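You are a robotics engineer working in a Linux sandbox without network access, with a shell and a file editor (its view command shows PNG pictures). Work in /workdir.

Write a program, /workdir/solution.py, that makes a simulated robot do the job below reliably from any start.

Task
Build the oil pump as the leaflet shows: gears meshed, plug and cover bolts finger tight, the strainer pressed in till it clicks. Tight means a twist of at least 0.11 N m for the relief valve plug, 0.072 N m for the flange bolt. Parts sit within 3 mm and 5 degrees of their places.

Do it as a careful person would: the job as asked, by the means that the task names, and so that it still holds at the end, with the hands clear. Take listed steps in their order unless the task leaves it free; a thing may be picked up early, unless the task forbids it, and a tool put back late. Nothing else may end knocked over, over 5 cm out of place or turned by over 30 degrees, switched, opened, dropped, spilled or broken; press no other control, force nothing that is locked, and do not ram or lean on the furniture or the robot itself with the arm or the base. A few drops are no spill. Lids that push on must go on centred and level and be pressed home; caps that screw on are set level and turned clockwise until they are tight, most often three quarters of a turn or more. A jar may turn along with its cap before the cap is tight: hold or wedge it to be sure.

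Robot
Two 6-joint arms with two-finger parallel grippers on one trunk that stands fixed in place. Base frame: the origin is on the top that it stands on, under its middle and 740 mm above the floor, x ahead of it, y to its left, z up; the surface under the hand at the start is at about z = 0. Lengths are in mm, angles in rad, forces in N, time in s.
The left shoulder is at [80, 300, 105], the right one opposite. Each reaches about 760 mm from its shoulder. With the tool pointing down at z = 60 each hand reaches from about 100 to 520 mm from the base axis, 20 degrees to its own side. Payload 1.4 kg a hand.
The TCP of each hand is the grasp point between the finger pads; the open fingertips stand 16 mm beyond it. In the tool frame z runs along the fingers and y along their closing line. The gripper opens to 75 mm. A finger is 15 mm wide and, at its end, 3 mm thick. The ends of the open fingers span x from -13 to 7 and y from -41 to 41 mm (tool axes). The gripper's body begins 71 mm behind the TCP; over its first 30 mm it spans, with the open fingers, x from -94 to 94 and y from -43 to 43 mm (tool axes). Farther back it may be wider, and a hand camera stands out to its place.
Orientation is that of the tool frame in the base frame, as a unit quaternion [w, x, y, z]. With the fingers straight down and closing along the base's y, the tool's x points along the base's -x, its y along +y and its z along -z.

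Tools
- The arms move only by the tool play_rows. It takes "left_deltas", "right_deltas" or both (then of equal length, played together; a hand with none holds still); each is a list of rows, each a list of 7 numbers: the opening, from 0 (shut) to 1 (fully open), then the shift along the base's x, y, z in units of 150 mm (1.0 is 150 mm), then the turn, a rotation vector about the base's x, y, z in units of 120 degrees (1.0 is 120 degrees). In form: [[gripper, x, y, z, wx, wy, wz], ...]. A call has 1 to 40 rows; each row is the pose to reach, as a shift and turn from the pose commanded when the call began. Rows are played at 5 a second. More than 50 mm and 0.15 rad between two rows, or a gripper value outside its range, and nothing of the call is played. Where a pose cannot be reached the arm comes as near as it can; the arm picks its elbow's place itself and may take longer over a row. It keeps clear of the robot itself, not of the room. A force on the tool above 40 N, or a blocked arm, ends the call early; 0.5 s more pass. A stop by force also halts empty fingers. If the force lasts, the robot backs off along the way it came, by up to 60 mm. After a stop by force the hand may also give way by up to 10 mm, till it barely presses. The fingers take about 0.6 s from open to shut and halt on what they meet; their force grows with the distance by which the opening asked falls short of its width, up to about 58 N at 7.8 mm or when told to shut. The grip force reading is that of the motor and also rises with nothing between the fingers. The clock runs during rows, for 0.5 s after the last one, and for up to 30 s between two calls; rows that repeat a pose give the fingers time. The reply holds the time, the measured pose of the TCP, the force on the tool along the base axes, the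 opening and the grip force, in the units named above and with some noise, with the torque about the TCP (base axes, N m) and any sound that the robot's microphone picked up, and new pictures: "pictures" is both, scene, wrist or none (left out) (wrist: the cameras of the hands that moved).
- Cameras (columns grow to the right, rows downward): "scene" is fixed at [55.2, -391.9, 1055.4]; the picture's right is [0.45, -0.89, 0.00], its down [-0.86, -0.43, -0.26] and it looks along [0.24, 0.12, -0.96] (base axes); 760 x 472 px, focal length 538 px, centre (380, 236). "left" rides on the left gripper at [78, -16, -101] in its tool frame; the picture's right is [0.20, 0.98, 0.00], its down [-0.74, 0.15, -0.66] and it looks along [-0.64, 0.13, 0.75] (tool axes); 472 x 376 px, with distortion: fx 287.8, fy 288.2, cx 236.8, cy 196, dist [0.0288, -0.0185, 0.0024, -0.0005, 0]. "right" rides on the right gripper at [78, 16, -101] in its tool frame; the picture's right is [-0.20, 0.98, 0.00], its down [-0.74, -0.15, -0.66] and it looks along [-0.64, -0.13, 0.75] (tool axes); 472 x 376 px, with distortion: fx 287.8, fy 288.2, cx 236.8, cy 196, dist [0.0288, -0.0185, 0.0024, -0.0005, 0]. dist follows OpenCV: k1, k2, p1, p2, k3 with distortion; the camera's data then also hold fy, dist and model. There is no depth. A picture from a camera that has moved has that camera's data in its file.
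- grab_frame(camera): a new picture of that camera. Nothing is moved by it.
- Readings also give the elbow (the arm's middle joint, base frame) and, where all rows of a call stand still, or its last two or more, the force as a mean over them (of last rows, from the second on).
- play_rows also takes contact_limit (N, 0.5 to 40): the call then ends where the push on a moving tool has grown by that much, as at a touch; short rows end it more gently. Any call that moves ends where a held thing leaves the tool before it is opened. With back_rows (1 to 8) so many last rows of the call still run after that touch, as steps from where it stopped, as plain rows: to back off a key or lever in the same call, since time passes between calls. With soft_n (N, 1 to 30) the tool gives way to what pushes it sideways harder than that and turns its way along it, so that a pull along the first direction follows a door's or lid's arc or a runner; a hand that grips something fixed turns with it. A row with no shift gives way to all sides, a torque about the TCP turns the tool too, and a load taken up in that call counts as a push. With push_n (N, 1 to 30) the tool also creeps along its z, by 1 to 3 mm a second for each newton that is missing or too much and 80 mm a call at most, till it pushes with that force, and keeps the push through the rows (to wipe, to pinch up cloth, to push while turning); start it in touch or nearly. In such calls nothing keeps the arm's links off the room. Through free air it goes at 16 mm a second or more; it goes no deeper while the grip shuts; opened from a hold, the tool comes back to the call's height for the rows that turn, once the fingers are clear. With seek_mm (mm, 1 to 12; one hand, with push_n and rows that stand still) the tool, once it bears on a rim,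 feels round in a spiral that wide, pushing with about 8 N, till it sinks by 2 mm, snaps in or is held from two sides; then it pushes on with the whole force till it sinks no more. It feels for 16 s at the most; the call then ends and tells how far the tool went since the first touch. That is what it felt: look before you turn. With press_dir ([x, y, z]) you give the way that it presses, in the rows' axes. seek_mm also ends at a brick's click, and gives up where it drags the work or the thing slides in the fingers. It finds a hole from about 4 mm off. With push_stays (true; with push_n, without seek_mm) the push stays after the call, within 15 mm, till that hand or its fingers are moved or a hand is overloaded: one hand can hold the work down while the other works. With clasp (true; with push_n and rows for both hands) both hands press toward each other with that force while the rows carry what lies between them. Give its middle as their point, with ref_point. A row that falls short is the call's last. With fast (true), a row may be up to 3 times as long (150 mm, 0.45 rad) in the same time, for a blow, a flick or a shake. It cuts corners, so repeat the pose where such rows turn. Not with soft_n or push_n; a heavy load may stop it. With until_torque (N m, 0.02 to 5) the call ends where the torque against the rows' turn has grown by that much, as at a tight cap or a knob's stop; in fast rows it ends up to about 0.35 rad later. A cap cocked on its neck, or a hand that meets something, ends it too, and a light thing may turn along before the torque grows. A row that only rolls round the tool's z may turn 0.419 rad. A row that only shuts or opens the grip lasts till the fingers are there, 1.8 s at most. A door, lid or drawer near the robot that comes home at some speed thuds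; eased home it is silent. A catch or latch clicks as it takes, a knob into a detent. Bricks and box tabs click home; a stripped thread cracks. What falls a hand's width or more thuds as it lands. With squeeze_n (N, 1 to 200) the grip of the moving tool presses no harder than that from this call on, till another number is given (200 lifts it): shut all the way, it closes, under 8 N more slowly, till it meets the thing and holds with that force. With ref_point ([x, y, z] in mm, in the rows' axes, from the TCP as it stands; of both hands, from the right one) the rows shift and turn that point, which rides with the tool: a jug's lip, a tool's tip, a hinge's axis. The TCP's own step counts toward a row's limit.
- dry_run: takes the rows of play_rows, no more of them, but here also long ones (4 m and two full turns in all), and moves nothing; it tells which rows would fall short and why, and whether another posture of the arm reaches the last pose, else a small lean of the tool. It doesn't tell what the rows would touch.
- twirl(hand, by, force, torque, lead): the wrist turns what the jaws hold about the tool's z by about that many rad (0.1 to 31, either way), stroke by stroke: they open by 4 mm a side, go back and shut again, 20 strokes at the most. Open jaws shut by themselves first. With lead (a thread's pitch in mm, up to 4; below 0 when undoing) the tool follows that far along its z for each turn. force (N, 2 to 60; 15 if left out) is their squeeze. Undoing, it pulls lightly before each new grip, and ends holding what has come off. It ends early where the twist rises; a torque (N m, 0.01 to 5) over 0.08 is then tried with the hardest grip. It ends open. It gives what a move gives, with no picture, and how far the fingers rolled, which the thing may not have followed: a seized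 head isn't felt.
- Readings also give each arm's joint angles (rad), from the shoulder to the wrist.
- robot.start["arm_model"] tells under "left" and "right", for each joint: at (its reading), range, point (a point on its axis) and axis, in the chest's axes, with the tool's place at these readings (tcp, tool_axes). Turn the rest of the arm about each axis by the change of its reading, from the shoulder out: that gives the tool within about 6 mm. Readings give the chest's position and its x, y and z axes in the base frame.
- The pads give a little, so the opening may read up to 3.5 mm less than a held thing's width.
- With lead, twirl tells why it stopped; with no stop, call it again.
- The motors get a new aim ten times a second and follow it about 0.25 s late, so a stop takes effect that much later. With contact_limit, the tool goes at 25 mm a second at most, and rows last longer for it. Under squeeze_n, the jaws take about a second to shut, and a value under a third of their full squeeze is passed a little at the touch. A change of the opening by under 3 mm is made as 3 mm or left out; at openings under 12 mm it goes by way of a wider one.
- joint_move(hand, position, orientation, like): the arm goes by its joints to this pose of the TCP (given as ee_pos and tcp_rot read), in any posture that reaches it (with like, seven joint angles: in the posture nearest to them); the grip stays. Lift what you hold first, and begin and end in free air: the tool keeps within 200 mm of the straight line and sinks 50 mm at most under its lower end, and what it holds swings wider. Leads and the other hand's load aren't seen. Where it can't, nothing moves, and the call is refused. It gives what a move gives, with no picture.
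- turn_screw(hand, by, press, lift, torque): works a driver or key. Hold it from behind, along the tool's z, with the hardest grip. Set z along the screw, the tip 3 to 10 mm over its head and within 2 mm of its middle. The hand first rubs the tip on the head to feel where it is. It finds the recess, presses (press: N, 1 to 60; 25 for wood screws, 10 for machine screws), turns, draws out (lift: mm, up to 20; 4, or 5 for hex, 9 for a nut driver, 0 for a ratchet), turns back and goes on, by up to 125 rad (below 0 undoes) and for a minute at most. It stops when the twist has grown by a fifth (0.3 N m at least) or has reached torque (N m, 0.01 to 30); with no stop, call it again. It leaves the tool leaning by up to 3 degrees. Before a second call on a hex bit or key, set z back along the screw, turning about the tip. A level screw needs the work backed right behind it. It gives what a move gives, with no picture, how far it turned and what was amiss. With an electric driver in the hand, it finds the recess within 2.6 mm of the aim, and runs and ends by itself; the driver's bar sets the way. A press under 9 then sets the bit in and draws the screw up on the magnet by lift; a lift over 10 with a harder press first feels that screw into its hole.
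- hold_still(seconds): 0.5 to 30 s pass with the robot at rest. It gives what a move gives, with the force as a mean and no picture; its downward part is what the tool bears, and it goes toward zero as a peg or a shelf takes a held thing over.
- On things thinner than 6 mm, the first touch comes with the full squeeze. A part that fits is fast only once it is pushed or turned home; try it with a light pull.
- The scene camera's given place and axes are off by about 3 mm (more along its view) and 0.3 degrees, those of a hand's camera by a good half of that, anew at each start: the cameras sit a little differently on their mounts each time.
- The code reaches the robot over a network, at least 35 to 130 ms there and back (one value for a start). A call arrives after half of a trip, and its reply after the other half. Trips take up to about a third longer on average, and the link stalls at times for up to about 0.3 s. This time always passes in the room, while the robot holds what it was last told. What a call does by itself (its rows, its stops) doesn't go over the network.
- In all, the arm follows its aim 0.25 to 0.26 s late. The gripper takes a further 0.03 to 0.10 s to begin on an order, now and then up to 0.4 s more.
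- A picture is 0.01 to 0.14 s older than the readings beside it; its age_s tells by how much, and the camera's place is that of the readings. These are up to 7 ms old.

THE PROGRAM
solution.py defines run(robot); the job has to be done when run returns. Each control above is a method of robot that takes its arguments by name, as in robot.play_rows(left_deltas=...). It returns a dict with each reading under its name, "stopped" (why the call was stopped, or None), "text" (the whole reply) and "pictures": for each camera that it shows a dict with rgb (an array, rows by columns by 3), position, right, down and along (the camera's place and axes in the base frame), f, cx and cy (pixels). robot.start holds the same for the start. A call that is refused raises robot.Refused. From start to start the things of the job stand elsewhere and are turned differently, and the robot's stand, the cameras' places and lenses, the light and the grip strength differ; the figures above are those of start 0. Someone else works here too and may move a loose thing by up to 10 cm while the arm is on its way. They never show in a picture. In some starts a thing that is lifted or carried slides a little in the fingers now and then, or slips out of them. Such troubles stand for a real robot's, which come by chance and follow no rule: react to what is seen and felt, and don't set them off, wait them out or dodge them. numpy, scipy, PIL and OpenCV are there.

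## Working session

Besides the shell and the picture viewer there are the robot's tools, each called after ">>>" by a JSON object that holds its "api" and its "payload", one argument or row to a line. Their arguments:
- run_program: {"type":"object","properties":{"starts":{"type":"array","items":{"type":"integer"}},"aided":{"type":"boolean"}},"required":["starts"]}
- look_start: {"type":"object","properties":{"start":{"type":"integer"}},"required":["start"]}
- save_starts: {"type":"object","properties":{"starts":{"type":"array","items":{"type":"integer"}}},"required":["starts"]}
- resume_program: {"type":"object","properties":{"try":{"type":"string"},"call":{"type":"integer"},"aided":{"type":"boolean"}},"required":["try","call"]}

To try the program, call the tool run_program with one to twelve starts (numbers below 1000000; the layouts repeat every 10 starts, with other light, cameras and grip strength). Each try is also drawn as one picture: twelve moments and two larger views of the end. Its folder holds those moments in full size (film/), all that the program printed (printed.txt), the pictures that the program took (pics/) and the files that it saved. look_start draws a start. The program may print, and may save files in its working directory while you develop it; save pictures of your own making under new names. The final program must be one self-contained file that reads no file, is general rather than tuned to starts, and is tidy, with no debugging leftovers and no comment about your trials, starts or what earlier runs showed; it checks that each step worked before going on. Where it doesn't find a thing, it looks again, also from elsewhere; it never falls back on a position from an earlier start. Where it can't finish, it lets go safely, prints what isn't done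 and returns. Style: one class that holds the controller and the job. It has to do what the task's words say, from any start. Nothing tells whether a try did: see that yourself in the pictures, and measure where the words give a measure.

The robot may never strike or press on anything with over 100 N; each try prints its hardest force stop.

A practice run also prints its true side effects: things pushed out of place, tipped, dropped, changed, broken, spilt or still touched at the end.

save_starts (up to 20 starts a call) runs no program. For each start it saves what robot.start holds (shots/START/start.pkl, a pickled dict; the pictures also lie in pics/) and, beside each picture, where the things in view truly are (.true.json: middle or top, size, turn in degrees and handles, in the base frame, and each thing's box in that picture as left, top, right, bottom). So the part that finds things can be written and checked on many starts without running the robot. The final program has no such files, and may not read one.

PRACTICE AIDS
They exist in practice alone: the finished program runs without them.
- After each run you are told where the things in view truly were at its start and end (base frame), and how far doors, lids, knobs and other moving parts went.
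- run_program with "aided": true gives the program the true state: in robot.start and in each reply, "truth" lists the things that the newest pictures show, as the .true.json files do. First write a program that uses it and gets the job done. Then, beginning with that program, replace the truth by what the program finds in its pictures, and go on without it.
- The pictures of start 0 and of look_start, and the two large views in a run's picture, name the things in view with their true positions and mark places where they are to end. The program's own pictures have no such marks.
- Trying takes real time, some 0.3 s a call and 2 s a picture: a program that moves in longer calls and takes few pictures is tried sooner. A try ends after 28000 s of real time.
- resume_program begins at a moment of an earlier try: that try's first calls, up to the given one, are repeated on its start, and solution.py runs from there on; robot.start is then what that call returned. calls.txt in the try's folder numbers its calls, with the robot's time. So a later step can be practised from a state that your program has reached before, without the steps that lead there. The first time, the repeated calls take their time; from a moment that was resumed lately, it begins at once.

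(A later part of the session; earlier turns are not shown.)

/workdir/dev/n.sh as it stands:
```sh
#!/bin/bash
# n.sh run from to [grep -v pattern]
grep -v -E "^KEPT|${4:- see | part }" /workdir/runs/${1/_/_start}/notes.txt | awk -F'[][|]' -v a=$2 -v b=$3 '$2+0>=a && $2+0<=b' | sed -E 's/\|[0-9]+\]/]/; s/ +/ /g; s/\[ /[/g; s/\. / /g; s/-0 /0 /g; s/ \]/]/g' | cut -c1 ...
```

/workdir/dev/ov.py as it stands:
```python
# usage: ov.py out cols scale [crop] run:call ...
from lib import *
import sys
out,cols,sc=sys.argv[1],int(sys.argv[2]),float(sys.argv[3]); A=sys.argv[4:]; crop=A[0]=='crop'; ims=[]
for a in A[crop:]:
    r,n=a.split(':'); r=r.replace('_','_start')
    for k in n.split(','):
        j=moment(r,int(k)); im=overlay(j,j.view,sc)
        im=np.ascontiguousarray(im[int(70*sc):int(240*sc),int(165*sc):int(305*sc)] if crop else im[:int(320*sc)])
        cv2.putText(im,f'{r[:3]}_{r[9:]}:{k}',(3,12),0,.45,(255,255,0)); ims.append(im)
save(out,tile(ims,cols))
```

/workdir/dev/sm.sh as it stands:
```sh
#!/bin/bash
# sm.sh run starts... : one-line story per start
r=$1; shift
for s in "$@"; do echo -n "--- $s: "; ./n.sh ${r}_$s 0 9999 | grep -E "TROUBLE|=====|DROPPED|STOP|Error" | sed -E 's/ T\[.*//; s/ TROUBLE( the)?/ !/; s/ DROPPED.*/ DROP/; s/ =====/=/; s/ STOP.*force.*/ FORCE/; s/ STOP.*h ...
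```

>>> {"api": "run_program", "payload": {
  "starts": [12,14,16,22,24,18,26,28,21,17],
  "aided": true
}}

```text
start 12: the program ran to its end; ended at 842 s after 224 calls; force stops 0; side effects: none; picture: runs/027_start12/film.png
truly, at the start (base frame, mm): idler spindle middle [203.0, -118.0, 30.0], turned -75.0 degrees; drive gear middle [189.0, -65.0, 33.0], turned -75.0 degrees; idler gear middle [276.0, 128.0, 13.0], turned -54.0 degrees; relief plunger middle [216.0, -166.0, 25.0], turned -75.0 degrees; relief spring middle [160.0, -181.0, 25.0], turned -75.0 degrees; pump cover middle [642.0, -222.0, 13.0], turned -42.0 degrees; dowel middle [133.0, -80.0, 24.0], turned -75.0 degrees; dowel middle [146.0, -128.0, 24.0], turned -75.0 degrees; relief valve plug middle [440.0, -353.0, 27.0], turned -29.0 degrees; oil strainer middle [513.0, -397.0, 44.0], turned -29.0 degrees; flange bolt middle [403.0, -399.0, 25.0], turned -29.0 degrees; flange bolt middle [438.0, -419.0, 25.0], turned -12.0 degrees; flange bolt middle [473.0, -438.0, 25.0], turned 5.0 degrees; flange bolt middle [508.0, -457.0, 25.0], turned 22.0 degrees; bolt block middle [472.0, -399.0, 11.0], turned -29.0 degrees; pump leaflet middle [532.0, 93.0, 133.0], turned -47.0 degrees
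truly, at the end (base frame, mm): idler gear middle [376.0, -163.0, 59.0], turned -111.0 degrees; relief spring middle [423.0, -210.0, 50.0], turned -90.0 degrees; pump cover middle [364.0, -152.0, 85.0], turned -46.0 degrees; dowel middle [373.0, -117.0, 70.0], turned -79.0 degrees; dowel middle [399.0, -143.0, 70.0], turned -101.0 degrees; relief valve plug middle [422.0, -210.0, 82.0], turned 2.0 degrees; oil strainer middle [513.0, -397.0, 44.0], turned -29.0 degrees; flange bolt middle [403.0, -400.0, 25.0], turned -29.0 degrees; flange bolt middle [438.0, -419.0, 25.0], turned -12.0 degrees; flange bolt middle [473.0, -438.0, 25.0], turned 5.0 degrees; flange bolt middle [509.0, -457.0, 25.0], turned 22.0 degrees; wide parts block middle [176.0, -119.0, 11.0], turned -75.0 degrees; bolt block middle [472.0, -399.0, 11.0], turned -29.0 degrees; pump leaflet middle [532.0, 93.0, 133.0], turned -47.0 degrees
END 841.9

start 14: the program ran to its end; ended at 290 s after 80 calls; force stops 0; side effects: none; picture: runs/027_start14/film.png
truly, at the start (base frame, mm): idler spindle middle [199.0, -149.0, 30.0], turned -64.0 degrees; drive gear middle [175.0, -100.0, 33.0], turned -64.0 degrees; idler gear middle [404.0, 150.0, 13.0], turned -44.0 degrees; relief plunger middle [221.0, -194.0, 25.0], turned -64.0 degrees; relief spring middle [168.0, -219.0, 25.0], turned -64.0 degrees; pump cover middle [588.0, -193.0, 13.0], turned -51.0 degrees; dowel middle [123.0, -125.0, 24.0], turned -64.0 degrees; dowel middle [144.0, -170.0, 24.0], turned -64.0 degrees; relief valve plug middle [421.0, -359.0, 27.0], turned -27.0 degrees; oil strainer middle [495.0, -399.0, 44.0], turned -27.0 degrees; flange bolt middle [386.0, -406.0, 25.0], turned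 -27.0 degrees; flange bolt middle [422.0, -424.0, 25.0], turned -10.0 degrees; flange bolt middle [457.0, -442.0, 25.0], turned 7.0 degrees; flange bolt middle [493.0, -460.0, 25.0], turned 24.0 degrees; bolt block middle [454.0, -403.0, 11.0], turned -27.0 degrees; wide parts block middle [172.0, -157.0, 11.0], turned -64.0 degrees
truly, at the end (base frame, mm): drive gear middle [153.0, -129.0, 41.0], turned -35.0 degrees; idler gear middle [404.0, 150.0, 13.0], turned -44.0 degrees; relief plunger middle [221.0, -194.0, 25.0], turned -64.0 degrees; relief spring middle [168.0, -219.0, 25.0], turned -64.0 degrees; pump cover middle [588.0, -193.0, 13.0], turned -51.0 degrees; dowel middle [123.0, -124.0, 24.0], turned -64.0 degrees; dowel middle [145.0, -170.0, 24.0], turned -64.0 degrees; wide parts block middle [172.0, -157.0, 11.0], turned -64.0 degrees; bolt block middle [454.0, -403.0, 11.0], turned -27.0 degrees
END 290.1

start 16: the program ran to its end; ended at 784 s after 235 calls; force stops 0; side effects: none; picture: runs/027_start16/film.png
truly, at the start (base frame, mm): idler spindle middle [179.0, -110.0, 30.0], turned -40.0 degrees; drive gear middle [137.0, -74.0, 33.0], turned -40.0 degrees; idler gear middle [265.0, 89.0, 13.0], turned -16.0 degrees; relief plunger middle [217.0, -142.0, 25.0], turned -40.0 degrees; relief spring middle [180.0, -186.0, 25.0], turned -40.0 degrees; pump cover middle [589.0, -203.0, 13.0], turned -43.0 degrees; dowel middle [99.0, -119.0, 24.0], turned -40.0 degrees; dowel middle [138.0, -151.0, 24.0], turned -40.0 degrees; relief valve plug middle [448.0, -329.0, 27.0], turned -38.0 degrees; oil strainer middle [513.0, -385.0, 44.0], turned -38.0 degrees; flange bolt middle [404.0, -369.0, 25.0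], turned -38.0 degrees; flange bolt middle [436.0, -393.0, 25.0], turned -21.0 degrees; flange bolt middle [467.0, -418.0, 25.0], turned -4.0 degrees; flange bolt middle [498.0, -443.0, 25.0], turned 13.0 degrees; bolt block middle [472.0, -380.0, 11.0], turned -38.0 degrees; pump leaflet middle [547.0, 95.0, 133.0], turned -44.0 degrees
truly, at the end (base frame, mm): idler gear middle [375.0, -163.0, 59.0], turned -66.0 degrees; relief spring middle [423.0, -210.0, 50.0], turned -52.0 degrees; pump cover middle [364.0, -153.0, 85.0], turned -45.0 degrees; dowel middle [373.0, -118.0, 70.0], turned -99.0 degrees; dowel middle [399.0, -143.0, 70.0], turned 168.0 degrees; relief valve plug middle [422.0, -210.0, 82.0], turned -15.0 degrees; oil strainer middle [513.0, -385.0, 44.0], turned -39.0 degrees; flange bolt middle [404.0, -369.0, 25.0], turned -39.0 degrees; flange bolt middle [436.0, -393.0, 25.0], turned -22.0 degrees; flange bolt middle [467.0, -418.0, 25.0], turned -5.0 degrees; flange bolt middle [498.0, -443.0, 25.0], turned 12.0 degrees; wide parts block middle [157.0, -128.0, 11.0], turned -40.0 degrees; bolt block middle [472.0, -380.0, 11.0], turned -39.0 degrees; pump leaflet middle [547.0, 95.0, 133.0], turned -44.0 degrees
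END 784.4

start 22: the program ran to its end; ended at 800 s after 226 calls; force stops 0; side effects: none; picture: runs/027_start22/film.png
truly, at the start (base frame, mm): idler spindle middle [203.0, -118.0, 30.0], turned -75.0 degrees; drive gear middle [189.0, -65.0, 33.0], turned -75.0 degrees; idler gear middle [276.0, 128.0, 13.0], turned -54.0 degrees; relief plunger middle [216.0, -166.0, 25.0], turned -75.0 degrees; relief spring middle [160.0, -181.0, 25.0], turned -75.0 degrees; pump cover middle [642.0, -222.0, 13.0], turned -42.0 degrees; dowel middle [133.0, -80.0, 24.0], turned -75.0 degrees; dowel middle [146.0, -128.0, 24.0], turned -75.0 degrees; relief valve plug middle [440.0, -353.0, 27.0], turned -29.0 degrees; oil strainer middle [513.0, -397.0, 44.0], turned -29.0 degrees; flange bolt middle [403.0, -399.0, 25.0], turned -29.0 degrees; flange bolt middle [438.0, -419.0, 25.0], turned -12.0 degrees; flange bolt middle [473.0, -438.0, 25.0], turned 5.0 degrees; flange bolt middle [508.0, -457.0, 25.0], turned 22.0 degrees; bolt block middle [472.0, -399.0, 11.0], turned -29.0 degrees; pump leaflet middle [532.0, 93.0, 133.0], turned -47.0 degrees
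truly, at the end (base frame, mm): idler gear middle [376.0, -163.0, 59.0], turned -113.0 degrees; relief spring middle [421.0, -210.0, 50.0], turned -92.0 degrees; pump cover middle [363.0, -151.0, 85.0], turned -46.0 degrees; dowel middle [373.0, -117.0, 70.0], turned -124.0 degrees; dowel middle [398.0, -143.0, 70.0], turned 127.0 degrees; relief valve plug middle [422.0, -210.0, 82.0], turned -15.0 degrees; oil strainer middle [513.0, -397.0, 44.0], turned -29.0 degrees; flange bolt middle [403.0, -399.0, 25.0], turned -29.0 degrees; flange bolt middle [438.0, -419.0, 25.0], turned -12.0 degrees; flange bolt middle [473.0, -438.0, 25.0], turned 5.0 degrees; flange bolt middle [509.0, -457.0, 25.0], turned 22.0 degrees; wide parts block middle [176.0, -120.0, 11.0], turned -75.0 degrees; bolt block middle [472.0, -399.0, 11.0], turned -29.0 degrees; pump leaflet middle [532.0, 93.0, 133.0], turned -47.0 degrees
END 800.5

start 24: the program ran to its end; ended at 2003 s after 265 calls; force stops 1, the hardest at 40 N; side effects: none; picture: runs/027_start24/film.png
truly, at the start (base frame, mm): idler spindle middle [199.0, -149.0, 30.0], turned -64.0 degrees; drive gear middle [175.0, -100.0, 33.0], turned -64.0 degrees; idler gear middle [404.0, 150.0, 13.0], turned -44.0 degrees; relief plunger middle [221.0, -194.0, 25.0], turned -64.0 degrees; relief spring middle [168.0, -219.0, 25.0], turned -64.0 degrees; pump cover middle [588.0, -193.0, 13.0], turned -51.0 degrees; dowel middle [123.0, -125.0, 24.0], turned -64.0 degrees; dowel middle [144.0, -170.0, 24.0], turned -64.0 degrees; relief valve plug middle [421.0, -359.0, 27.0], turned -27.0 degrees; oil strainer middle [495.0, -399.0, 44.0], turned -27.0 degrees; flange bolt middle [386.0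, -406.0, 25.0], turned -27.0 degrees; flange bolt middle [422.0, -424.0, 25.0], turned -10.0 degrees; flange bolt middle [457.0, -442.0, 25.0], turned 7.0 degrees; flange bolt middle [493.0, -460.0, 25.0], turned 24.0 degrees; bolt block middle [454.0, -403.0, 11.0], turned -27.0 degrees; wide parts block middle [172.0, -157.0, 11.0], turned -64.0 degrees
truly, at the end (base frame, mm): idler spindle middle [376.0, -163.0, 50.0], turned -98.0 degrees; drive gear middle [352.0, -140.0, 45.0], turned -90.0 degrees; idler gear middle [343.0, -122.0, 85.0], turned 89.0 degrees; pump cover middle [588.0, -193.0, 13.0], turned -51.0 degrees; dowel middle [123.0, -125.0, 24.0], turned -64.0 degrees; relief valve plug middle [421.0, -359.0, 27.0], turned -27.0 degrees; oil strainer middle [495.0, -399.0, 44.0], turned -27.0 degrees; flange bolt middle [386.0, -406.0, 25.0], turned -27.0 degrees; flange bolt middle [422.0, -424.0, 25.0], turned -10.0 degrees; flange bolt middle [457.0, -442.0, 25.0], turned 7.0 degrees; flange bolt middle [493.0, -460.0, 25.0], turned 24.0 degrees; bolt block middle [454.0, -403.0, 11.0], turned -27.0 degrees; wide parts block middle [172.0, -157.0, 11.0], turned -64.0 degrees
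FAILED 265 TimeoutError('cap')

start 18: the program ran to its end; ended at 1775 s after 248 calls; force stops 0; side effects: none; picture: runs/027_start18/film.png
truly, at the start (base frame, mm): idler spindle middle [187.0, 5.0, 30.0], turned -44.0 degrees; drive gear middle [147.0, 43.0, 33.0], turned -44.0 degrees; idler gear middle [317.0, -21.0, 13.0], turned -41.0 degrees; relief plunger middle [223.0, -30.0, 25.0], turned -44.0 degrees; relief spring middle [183.0, -72.0, 25.0], turned -44.0 degrees; pump cover middle [645.0, -192.0, 13.0], turned -45.0 degrees; dowel middle [107.0, 1.0, 24.0], turned -44.0 degrees; dowel middle [143.0, -34.0, 24.0], turned -44.0 degrees; relief valve plug middle [512.0, -361.0, 27.0], turned -31.0 degrees; oil strainer middle [583.0, -408.0, 44.0], turned -31.0 degrees; flange bolt middle [473.0, -406.0, 25.0], turned -31.0 degrees; flange bolt middle [507.0, -426.0, 25.0], turned -14.0 degrees; flange bolt middle [541.0, -447.0, 25.0], turned 3.0 degrees; flange bolt middle [575.0, -468.0, 25.0], turned 20.0 degrees; pump leaflet middle [528.0, 118.0, 133.0], turned -42.0 degrees; bolt block middle [541.0, -409.0, 11.0], turned -31.0 degrees
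truly, at the end (base frame, mm): drive gear middle [358.0, -145.0, 69.0], turned -74.0 degrees; idler gear middle [317.0, -21.0, 13.0], turned -41.0 degrees; relief plunger middle [223.0, -30.0, 25.0], turned -44.0 degrees; relief spring middle [183.0, -72.0, 25.0], turned -44.0 degrees; pump cover middle [645.0, -192.0, 13.0], turned -45.0 degrees; dowel middle [107.0, 1.0, 24.0], turned -44.0 degrees; dowel middle [143.0, -33.0, 24.0], turned -44.0 degrees; relief valve plug middle [512.0, -361.0, 27.0], turned -31.0 degrees; oil strainer middle [583.0, -408.0, 44.0], turned -31.0 degrees; flange bolt middle [473.0, -406.0, 25.0], turned -31.0 degrees; flange bolt middle [507.0, -426.0, 25.0], turned -14.0 degrees; flange bolt middle [541.0, -447.0, 25.0], turned 3.0 degrees; flange bolt middle [575.0, -468.0, 25.0], turned 20.0 degrees; wide parts block middle [164.0, -12.0, 11.0], turned -44.0 degrees; pump leaflet middle [528.0, 118.0, 133.0], turned -42.0 degrees; bolt block middle [541.0, -409.0, 11.0], turned -31.0 degrees
END 1774.5

start 26: the program ran to its end; ended at 1103 s after 337 calls; force stops 0; side effects: none; picture: runs/027_start26/film.png
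truly, at the start (base frame, mm): idler spindle middle [179.0, -110.0, 30.0], turned -40.0 degrees; drive gear middle [137.0, -74.0, 33.0], turned -40.0 degrees; idler gear middle [265.0, 89.0, 13.0], turned -16.0 degrees; relief plunger middle [217.0, -142.0, 25.0], turned -40.0 degrees; relief spring middle [180.0, -186.0, 25.0], turned -40.0 degrees; pump cover middle [589.0, -203.0, 13.0], turned -43.0 degrees; dowel middle [138.0, -151.0, 24.0], turned -40.0 degrees; relief valve plug middle [448.0, -329.0, 27.0], turned -38.0 degrees; oil strainer middle [513.0, -385.0, 44.0], turned -38.0 degrees; flange bolt middle [404.0, -369.0, 25.0], turned -38.0 degrees; flange bolt middle [436.0, -393.0, 25.0], turned -21.0 degrees; flange bolt middle [467.0, -418.0, 25.0], turned -4.0 degrees; flange bolt middle [498.0, -443.0, 25.0], turned 13.0 degrees; bolt block middle [472.0, -380.0, 11.0], turned -38.0 degrees; pump leaflet middle [547.0, 95.0, 133.0], turned -44.0 degrees; wide parts block middle [157.0, -128.0, 11.0], turned -40.0 degrees
truly, at the end (base frame, mm): idler gear middle [375.0, -163.0, 59.0], turned -113.0 degrees; relief spring middle [422.0, -209.0, 50.0], turned -163.0 degrees; pump cover middle [364.0, -151.0, 85.0], turned -45.0 degrees; dowel middle [373.0, -117.0, 70.0], turned -102.0 degrees; dowel middle [399.0, -143.0, 70.0], turned -79.0 degrees; relief valve plug middle [422.0, -210.0, 82.0], turned -15.0 degrees; oil strainer middle [513.0, -385.0, 44.0], turned -38.0 degrees; flange bolt middle [404.0, -369.0, 25.0], turned -38.0 degrees; flange bolt middle [436.0, -394.0, 25.0], turned -21.0 degrees; flange bolt middle [467.0, -418.0, 25.0], turned -4.0 degrees; flange bolt middle [498.0, -443.0, 25.0], turned 13.0 degrees;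 wide parts block middle [157.0, -127.0, 11.0], turned -41.0 degrees; bolt block middle [472.0, -380.0, 11.0], turned -38.0 degrees; pump leaflet middle [547.0, 95.0, 133.0], turned -44.0 degrees
END 1102.9

start 28: the program ran to its end; ended at 1230 s after 383 calls; force stops 0; side effects: none; picture: runs/027_start28/film.png
truly, at the start (base frame, mm): idler spindle middle [187.0, 5.0, 30.0], turned -44.0 degrees; drive gear middle [147.0, 43.0, 33.0], turned -44.0 degrees; idler gear middle [317.0, -21.0, 13.0], turned -41.0 degrees; relief plunger middle [223.0, -30.0, 25.0], turned -44.0 degrees; relief spring middle [183.0, -72.0, 25.0], turned -44.0 degrees; pump cover middle [645.0, -192.0, 13.0], turned -45.0 degrees; dowel middle [107.0, 1.0, 24.0], turned -44.0 degrees; dowel middle [143.0, -34.0, 24.0], turned -44.0 degrees; relief valve plug middle [512.0, -361.0, 27.0], turned -31.0 degrees; oil strainer middle [583.0, -408.0, 44.0], turned -31.0 degrees; flange bolt middle [473.0, -406.0, 25.0], turned -31.0 degrees; flange bolt middle [507.0, -426.0, 25.0], turned -14.0 degrees; flange bolt middle [541.0, -447.0, 25.0], turned 3.0 degrees; flange bolt middle [575.0, -468.0, 25.0], turned 20.0 degrees; pump leaflet middle [528.0, 118.0, 133.0], turned -42.0 degrees; bolt block middle [541.0, -409.0, 11.0], turned -31.0 degrees
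truly, at the end (base frame, mm): pump cover middle [364.0, -152.0, 85.0], turned -45.0 degrees; dowel middle [373.0, -117.0, 70.0], turned -57.0 degrees; dowel middle [399.0, -143.0, 70.0], turned -50.0 degrees; relief valve plug middle [422.0, -210.0, 82.0], turned 105.0 degrees; oil strainer middle [583.0, -408.0, 44.0], turned -31.0 degrees; flange bolt middle [473.0, -406.0, 25.0], turned -31.0 degrees; flange bolt middle [507.0, -427.0, 25.0], turned -14.0 degrees; flange bolt middle [541.0, -447.0, 25.0], turned 3.0 degrees; flange bolt middle [576.0, -468.0, 25.0], turned 20.0 degrees; wide parts block middle [165.0, -11.0, 11.0], turned -44.0 degrees; pump leaflet middle [528.0, 118.0, 133.0], turned -42.0 degrees; bolt block middle [542.0, -409.0, 11.0], turned -31.0 degrees
END 1229.5

start 21: the program ran to its end; ended at 2000 s after 392 calls; force stops 0; side effects: none; picture: runs/027_start21/film.png
truly, at the start (base frame, mm): idler spindle middle [192.0, -140.0, 30.0], turned -70.0 degrees; drive gear middle [173.0, -88.0, 33.0], turned -70.0 degrees; idler gear middle [254.0, 32.0, 13.0], turned -20.0 degrees; relief plunger middle [209.0, -187.0, 25.0], turned -70.0 degrees; relief spring middle [155.0, -207.0, 25.0], turned -70.0 degrees; pump cover middle [553.0, -171.0, 13.0], turned -40.0 degrees; dowel middle [118.0, -108.0, 24.0], turned -70.0 degrees; dowel middle [136.0, -155.0, 24.0], turned -70.0 degrees; relief valve plug middle [515.0, -346.0, 27.0], turned -39.0 degrees; oil strainer middle [579.0, -402.0, 44.0], turned -39.0 degrees; flange bolt middle [471.0, -385.0, 25.0], turned -39.0 degrees; flange bolt middle [502.0, -410.0, 25.0], turned -22.0 degrees; flange bolt middle [533.0, -435.0, 25.0], turned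 -5.0 degrees; flange bolt middle [564.0, -460.0, 25.0], turned 12.0 degrees; pump leaflet middle [600.0, 26.0, 133.0], turned -42.0 degrees; wide parts block middle [164.0, -145.0, 11.0], turned -70.0 degrees
truly, at the end (base frame, mm): idler spindle middle [192.0, -140.0, 30.0], turned -70.0 degrees; drive gear middle [173.0, -88.0, 33.0], turned -70.0 degrees; idler gear middle [254.0, 32.0, 13.0], turned -20.0 degrees; relief plunger middle [209.0, -187.0, 25.0], turned -70.0 degrees; relief spring middle [155.0, -207.0, 25.0], turned -70.0 degrees; pump cover middle [364.0, -152.0, 85.0], turned -45.0 degrees; relief valve plug middle [513.0, -344.0, 27.0], turned -40.0 degrees; oil strainer middle [307.0, -399.0, 19.0], turned 147.0 degrees; flange bolt middle [412.0, -161.0, 84.0], turned -30.0 degrees; flange bolt middle [316.0, -144.0, 84.0], turned -179.0 degrees; flange bolt middle [373.0, -200.0, 84.0], turned 177.0 degrees; flange bolt middle [339.0, -90.0, 21.0], turned 8.0 degrees; bolt block middle [536.0, -395.0, 11.0], turned -40.0 degrees; wide parts block middle [164.0, -145.0, 11.0], turned -70.0 degrees
FAILED 392 TimeoutError('cap')

start 17: the program ran to its end; ended at 806 s after 219 calls; force stops 0; side effects: none; picture: runs/027_start17/film.png
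truly, at the start (base frame, mm): idler spindle middle [185.0, 42.0, 30.0], turned -46.0 degrees; drive gear middle [147.0, 82.0, 33.0], turned -46.0 degrees; idler gear middle [327.0, 22.0, 13.0], turned -53.0 degrees; relief plunger middle [220.0, 6.0, 25.0], turned -46.0 degrees; relief spring middle [178.0, -34.0, 25.0], turned -46.0 degrees; pump cover middle [633.0, -158.0, 13.0], turned -59.0 degrees; dowel middle [105.0, 42.0, 24.0], turned -46.0 degrees; dowel middle [140.0, 6.0, 24.0], turned -46.0 degrees; relief valve plug middle [439.0, -348.0, 27.0], turned -37.0 degrees; oil strainer middle [504.0, -401.0, 44.0], turned -37.0 degrees; flange bolt middle [395.0, -388.0, 25.0], turned -37.0 degrees; flange bolt middle [427.0, -412.0, 25.0], turned -20.0 degrees; flange bolt middle [459.0, -436.0, 25.0], turned -3.0 degrees; flange bolt middle [491.0, -460.0, 25.0], turned 14.0 degrees; bolt block middle [463.0, -398.0, 11.0], turned -37.0 degrees; pump leaflet middle [498.0, 132.0, 133.0], turned -39.0 degrees
truly, at the end (base frame, mm): idler spindle middle [185.0, 42.0, 30.0], turned -47.0 degrees; drive gear middle [148.0, 82.0, 33.0], turned -47.0 degrees; idler gear middle [327.0, 22.0, 13.0], turned -53.0 degrees; relief plunger middle [220.0, 6.0, 25.0], turned -47.0 degrees; relief spring middle [178.0, -34.0, 25.0], turned -47.0 degrees; pump cover middle [365.0, -152.0, 85.0], turned -45.0 degrees; dowel middle [374.0, -117.0, 70.0], turned -46.0 degrees; relief valve plug middle [439.0, -349.0, 27.0], turned -37.0 degrees; oil strainer middle [354.0, -164.0, 119.0], turned 134.0 degrees; flange bolt middle [316.0, -144.0, 84.0], turned -147.0 degrees; flange bolt middle [373.0, -200.0, 84.0], turned 161.0 degrees; flange bolt middle [356.0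, -104.0, 84.0], turned -32.0 degrees; bolt block middle [465.0, -399.0, 11.0], turned -37.0 degrees; wide parts block middle [162.0, 27.0, 11.0], turned -47.0 degrees; pump leaflet middle [498.0, 132.0, 133.0], turned -39.0 degrees
END 806.5
```

```bash
cd /workdir/dev; ./sm.sh 027 12 14 16 22 24 18 26 28 21 17
```

```text
--- 12: ; 16= spindle; 27 DROP; 30= drive gear; 41 DROP; 44= idler gear; 56 DROP; 59= plunger; 70 DROP; 74= spring; 85 DROP; 89= plug; 99 DROP; 121= dowel; 132 DROP; 153= dowel; 163 DROP; 166= cover; 179 DROP; 221 ! cover is not to be found
--- 14: ; 16= spindle; 26 DROP; 48= drive gear; 56 DROP; 63 ! drive gear is out of reach(+5); 78 ! GAVE UP the drive gear is out of reach
--- 16: ; 16= spindle; 26 DROP; 52= drive gear; 61 DROP; 82= idler gear; 94 DROP; 97= plunger; 108 DROP; 112= spring; 123 DROP; 127= plug; 140 DROP; 143= dowel; 152 DROP; 171= dowel; 180 DROP; 220= cover; 232 DROP
--- 22: ; 16= spindle; 25 DROP; 58= drive gear; 68 DROP; 92= idler gear; 102 DROP; 105= plunger; 118 DROP; 122= spring; 132 DROP; 152= plug; 163 DROP; 166= dowel; 178 DROP; 181= dowel; 191 DROP; 213= cover; 223 DROP
--- 24: ; 16= spindle; 26 DROP; 52= drive gear; 63 DROP; 66= idler gear; 79 DROP; 127 ! hand rests on something; 177 FORCE;  s.kind = step[0; k = sum(p['on'] == 'pump' fo;  if r.get('time_s', 0) > getattr(type(s), 'cap; TimeoutError: cap
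--- 18: ; 16= spindle; 25 DROP; 43 SLIP; 100= drive gear; 110 DROP
--- 26: ; 16= spindle; 24 DROP; 32 ! hand met something; 68= drive gear; 77 DROP; 86 ! hand met something(+1); 124= idler gear; 134 DROP; 153= plunger; 164 DROP; 168= spring; 177 DROP; 206= plug; 219 DROP; 222= dowel; 232 DROP; 254= dowel; 264 DROP; 322= cover; 334 DROP
--- 28: ; 16= spindle; 27 DROP; 30= drive gear; 41 DROP; 44= idler gear; 61 DROP; 64= plunger; 74 DROP; 116 ! plunger does not go in(+1); 148 SLIP; 181= spring; 190 DROP; 245= plug; 258 DROP; 276= dowel; 289 DROP; 326= dowel; 335 DROP; 355= cover; 365 DROP
--- 21: ; 16= dowel(+1); 43= cover; 58= bolt; 69 DROP; 107= bolt; 116 DROP; 152= bolt; 161 DROP; 193= bolt; 203 DROP; 215 ! bolt is out of reach(+1); 256 ! bolt is not to be found(+2); 346 ! bolt is out of reach; 346 ! GAVE UP the bolt is out of reach; 348= strainer; 360 SLIP; 361 DROP;  s.kind = step[0; k = sum(p['on'] == 'pump' fo;  if r.get('time_s', 0) > getattr(type(s), 'cap; TimeoutError: cap
--- 17: ; 16= dowel(+1); 43= cover; 58= bolt; 68 DROP; 71= bolt; 82 DROP; 109= bolt; 121 DROP; 124= bolt; 134 DROP; 169= strainer; 179 DROP
```

```bash
cd /workdir/dev; ./n.sh 027_12 177 192; echo; ./n.sh 027_14 55 66; echo; ./n.sh 027_18 108 135
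```

```text
[177] hover [-2 -2 1.1 -0.9 0.2 0.2] T[361, -152] z[81, 109] y-45 t1
[179] DROPPED 8 [351 -152.1 83]
[179] TROUBLE the cover is lost
[182] seated 0.52 [-0.3 -0.5 3.1 0.5 0 0] T[362, -154] z[72, 106] y-46 t6
[182] seated 0.70 [-0.3 -1.2 5.5 0.4 0.6 -0.9] T[362, -154] z[72, 106] y-46 t6
[186] spied 0 0.35 [386.8 -113 74.3 -36 0] T[362, -154] z[72, 106] y-46 t6
[187] spied 1 0.82 [350.9 -151.1 75 -46.4 0] T[362, -154] z[72, 106] y-46 t6
[188] closer 0.88 [351.3 -150.6 75.8 -46 0] T[362, -154] z[72, 106] y-46 t6
[192] spied 2 0.44 [445.6 -67.6 4.6 -47.1 0] T[362, -154] z[72, 106] y-46 t6

[56] DROPPED 1 [170.2 -96.4 42.9]
[56] TROUBLE the drive gear is lost
[59] seated 0.16 [0.6 -0.1 0.9 0.1 0 -13.2] T[153, -129] z[15, 67] y-35 t90
[59] seated 0.16 [0.4 -0.3 1.6 0 0 -13.3] T[153, -129] z[15, 67] y-35 t90
[62] pinned 0.60 [-51.6 25.9 52.3 125.7] T[153, -129] z[15, 67] y-35 t90
[63] grip drive gear 0.00 0 0 400.77 400.00 False
[63] TROUBLE the drive gear is out of reach
[66] grip drive gear 0.00 0 0 400.77 400.00 False
[66] TROUBLE the drive gear is out of reach

[110] DROPPED 15 [351.3 -141.6 48.7]
[110] TROUBLE the drive gear is lost
[113] seated 0.23 [-0.2 -0.4 -0.2 0 0 3.8] T[352, -141] z[42, 103] y-88 t10
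[113] seated 0.35 [-0.4 0.6 21.3 0 0.1 -22.7] T[352, -141] z[42, 103] y-88 t10
[116] pinned 0.28 [-3.8 1.3 72.2 106] T[352, -141] z[42, 103] y-88 t10
[117] spied 0 0.46 [337.9 -148.6 43 -134.9 90] T[352, -141] z[42, 103] y-88 t10
[118] spied 1 0.37 [394.7 -157.1 46.1 -32.1 90] T[352, -141] z[42, 103] y-88 t10
[119] spied 2 0.49 [357.5 -166.7 44.9 -133.3 90] T[352, -141] z[42, 103] y-88 t10
[120] spied 3 0.42 [312.2 -124.7 7.3 52.3 90] T[352, -141] z[42, 103] y-88 t10
[121] spied 4 0.36 [410.4 -209.6 7.7 -27.7 90] T[352, -141] z[42, 103] y-88 t10
[122] spied 5 0.80 [354.9 -139.3 45.2 46.8 0] T[352, -141] z[42, 103] y-88 t10
[123] closer 0.47 [371.6 -186.1 47.2 -138.7 62] T[352, -141] z[42, 103] y-88 t10
[126] pinned 0.20 [20.2 16.2 51.6 109.2] T[352, -141] z[42, 103] y-88 t10
[127] spied 6 0.51 [431.9 -210.5 7.9 -177.8 90] T[352, -141] z[42, 103] y-88 t10
[128] spied 7 0.34 [340.8 -168.2 46.3 -114 90] T[352, -141] z[42, 103] y-88 t10
[129] spied 8 0.66 [400.4 -220.8 9.3 -19.5 90] T[352, -141] z[42, 103] y-88 t10
[130] closer 0.43 [402.4 -224.4 17.4 165.7 90] T[352, -141] z[42, 103] y-88 t10
[133] pinned 0.18 [51.5 -33.5 27.7 65.7] T[352, -141] z[42, 103] y-88 t10
[134] spied 9 0.45 [301.2 -127.4 72.3 -133.2 90] T[352, -141] z[42, 103] y-88 t10
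[135] spied 10 0.38 [403.2 -202.8 10.3 -82.4 90] T[352, -141] z[42, 103] y-88 t10
```

```bash
cd /workdir/dev; ./n.sh 027_24 78 180 | grep -v "spied [0-9]* 0.[0-4]" | head -70; echo; ./n.sh 027_21 202 222
```

```text
[79] DROPPED 33 [370.1 -162.1 85.2]
[79] TROUBLE the idler gear is lost
[82] seated 0.26 [0.8 -0.1 0.8 -0.1 0.1 -8.8] T[370, -161] z[70, 98] y-21 t2
[82] seated 0.31 [-0.5 -0.9 15.9 0 -0.1 -8.1] T[370, -161] z[70, 98] y-21 t2
[85] pinned 0.41 [5.6 2.5 98.3 93.2] T[370, -161] z[70, 98] y-21 t2
[86] spied 0 0.80 [415.9 -212.6 7.2 -70.3 90] T[370, -161] z[70, 98] y-21 t2
[87] closer 0.84 [411.7 -225.8 7.7 172.7 90] T[370, -161] z[70, 98] y-21 t2
[90] pinned 0.30 [69.5 -17.6 13.3 70.2] T[370, -161] z[70, 98] y-21 t2
[91] spied 1 0.75 [407.8 -217.8 9 -61.4 90] T[370, -161] z[70, 98] y-21 t2
[92] closer 0.62 [411 -224.6 10.7 -9.8 90] T[370, -161] z[70, 98] y-21 t2
[95] pinned 0.30 [68.1 6.5 19.9 100.7] T[370, -161] z[70, 98] y-21 t2
[96] spied 2 0.75 [346.4 -173.5 71.7 -134.6 90] T[370, -161] z[70, 98] y-21 t2
[97] closer 0.42 [371.9 -169.5 69.3 -59.2 90] T[370, -161] z[70, 98] y-21 t2
[100] pinned 0.31 [44.3 1.5 81.7 86.7] T[370, -161] z[70, 98] y-21 t2
[101] spied 3 0.83 [365.7 -160.1 69.1 23.2 0] T[370, -161] z[70, 98] y-21 t2
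[102] closer 0.41 [378.8 -177.3 70.1 128.2 90] T[370, -161] z[70, 98] y-21 t2
[105] pinned 0.34 [36.1 8.8 66.2 52.2] T[370, -161] z[70, 98] y-21 t2
[106] spied 4 0.80 [367.1 -156.7 71.3 23.6 0] T[370, -161] z[70, 98] y-21 t2
[107] closer 0.77 [366.5 -158.2 69.6 23.3 0] T[370, -161] z[70, 98] y-21 t2
[110] pinned 0.41 [4.9 -0.6 100.8 91.6] T[370, -161] z[70, 98] y-21 t2
[111] spied 5 0.66 [377 -189.3 72.2 -44.9 90] T[370, -161] z[70, 98] y-21 t2
[112] closer 0.61 [352 -180.7 72.7 -135 90] T[370, -161] z[70, 98] y-21 t2
[115] pinned 0.30 [23.7 -31.8 71.4 93.8] T[370, -161] z[70, 98] y-21 t2
[116] spied 6 0.77 [480 -227.9 -1 -104.2 90] T[370, -161] z[70, 98] y-21 t2
[117] closer 0.61 [436.2 -210.4 6.7 -82.8 90] T[370, -161] z[70, 98] y-21 t2
[120] pinned 0.58 [75.4 5.2 24.6 97.7] T[370, -161] z[70, 98] y-21 t2
[121] grip idler gear -40.00 1 5 288.83 270.99 0.00
[127] TROUBLE the hand rests on something
[130] spied 0 0.84 [416.9 -213.3 7 -59 90] T[370, -160] z[70, 98] y-23 t2
[131] closer 0.81 [414 -224.5 8.2 158.6 90] T[370, -160] z[70, 98] y-23 t2
[134] pinned 0.26 [70.4 8.4 11.3 96.2] T[371, -160] z[70, 98] y-25 t2
[135] spied 1 0.61 [444 -193.9 7.1 -54.7 90] T[371, -160] z[70, 98] y-25 t2
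[136] spied 2 0.57 [375.2 -189.3 74.4 -44.8 90] T[371, -160] z[70, 98] y-25 t2
[137] spied 3 0.83 [399.1 -193 69.5 56.6 90] T[371, -160] z[70, 98] y-25 t2
[138] closer 0.45 [396.2 -191.6 71.3 46.1 90] T[371, -160] z[70, 98] y-25 t2
[141] pinned 0.28 [42.1 -6.2 72 65.8] T[371, -160] z[70, 98] y-25 t2
[142] spied 4 0.80 [385.8 -225.8 44.3 114.6 90] T[371, -160] z[70, 98] y-25 t2
[143] closer 0.37 [368.4 -196.8 44.6 -133.5 90] T[371, -160] z[70, 98] y-25 t2
[144] spied 5 0.71 [430.5 -205.7 6.9 120.6 90] T[371, -160] z[70, 98] y-25 t2
[145] closer 0.83 [415 -221.5 7 -17.2 90] T[371, -160] z[70, 98] y-25 t2
[148] pinned 0.23 [69.5 9.1 16.1 95.8] T[370, -160] z[70, 98] y-33 t2
[149] spied 6 0.54 [372.4 -229 44.7 -66.7 90] T[370, -160] z[70, 98] y-33 t2
[151] spied 8 1.00 [393 -105.1 68.9 44.9 90] T[352, -153] z[65, 113] y29 t37
[152] closer 0.24 [367.6 -98.4 6.9 44 90] T[361, -146] z[72, 98] y34 t1
[153] spied 9 0.75 [346.9 -387.6 -1 -26.5 90] T[361, -146] z[72, 98] y34 t1
[154] closer 0.21 [335.2 -366.8 -1.2 64.2 90] T[361, -146] z[72, 98] y34 t1
[155] spied 10 0.58 [432.7 -167.4 6.9 45.5 90] T[340, -120] z[72, 98] y79 t0
[156] closer 0.61 [421.7 -211.1 7.1 14.4 90] T[343, -122] z[72, 98] y89 t0
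[159] pinned 0.62 [76.2 -18.8 29 89.7] T[343, -122] z[72, 98] y89 t0
[160] grip idler gear -40.00 1 2 360.61 342.52 6.00
[175] shut 49.50 51.10 [-13.2 15.6 2.5 -3.7 -2.6 0.7] T[343, -122] z[72, 98] y89 t0
[175] TROUBLE the idler gear is lost
 [177] STOP stopped in row 5 (right hand): the force on the tool passed its limit at 40 N (the reading
[178] spied 0 0.93 [415.7 -212.8 7.2 -52.5 90] T[343, -122] z[72, 98] y89 t0
[179] closer 0.57 [388.4 -206 7.2 -8.3 90] T[343, -122] z[72, 98] y89 t0

[203] DROPPED 2 [352.4 -101.1 84.7]
[203] TROUBLE the bolt is lost
[206] seated 0.19 [0.5 0.2 2 0 0 -19.4] T[316, -144] z[72, 97] y-179 t0
[206] seated 0.21 [0.1 0.1 2.4 0 0 -18.5] T[316, -144] z[72, 97] y-179 t0
[209] pinned 0.17 [-35.1 19.7 113.2 111.5] T[316, -144] z[72, 97] y-179 t0
[210] spied 0 0.89 [334.2 -88.7 6.7 20.6 180] T[316, -144] z[72, 97] y-179 t0
[211] closer 1.03 [334.4 -88.8 7.9 32.5 180] T[339, -90] z[8, 34] y8 t180
[214] pinned 0.91 [-65.2 25.6 35.2 174.8] T[316, -144] z[72, 97] y-179 t0
[215] grip bolt 0.00 0 0 402.30 400.00 False
[215] TROUBLE the bolt is out of reach
[218] spied 0 0.76 [333.6 -88.1 6.9 23.6 180] T[316, -144] z[72, 97] y-179 t0
[219] closer 0.91 [332.6 -87.3 8.4 35.7 180] T[339, -90] z[8, 34] y8 t180
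[222] pinned 0.73 [-63.1 25.8 34.1 176.2] T[316, -144] z[72, 97] y-179 t0
```

```bash
cd /workdir/dev; python3 ov.py a.png 4 1 027_12:182,188 027_14:59,61 027_18:113,115,116 027_24:82,84,85 027_21:211,213
```

```text
(no output)
```

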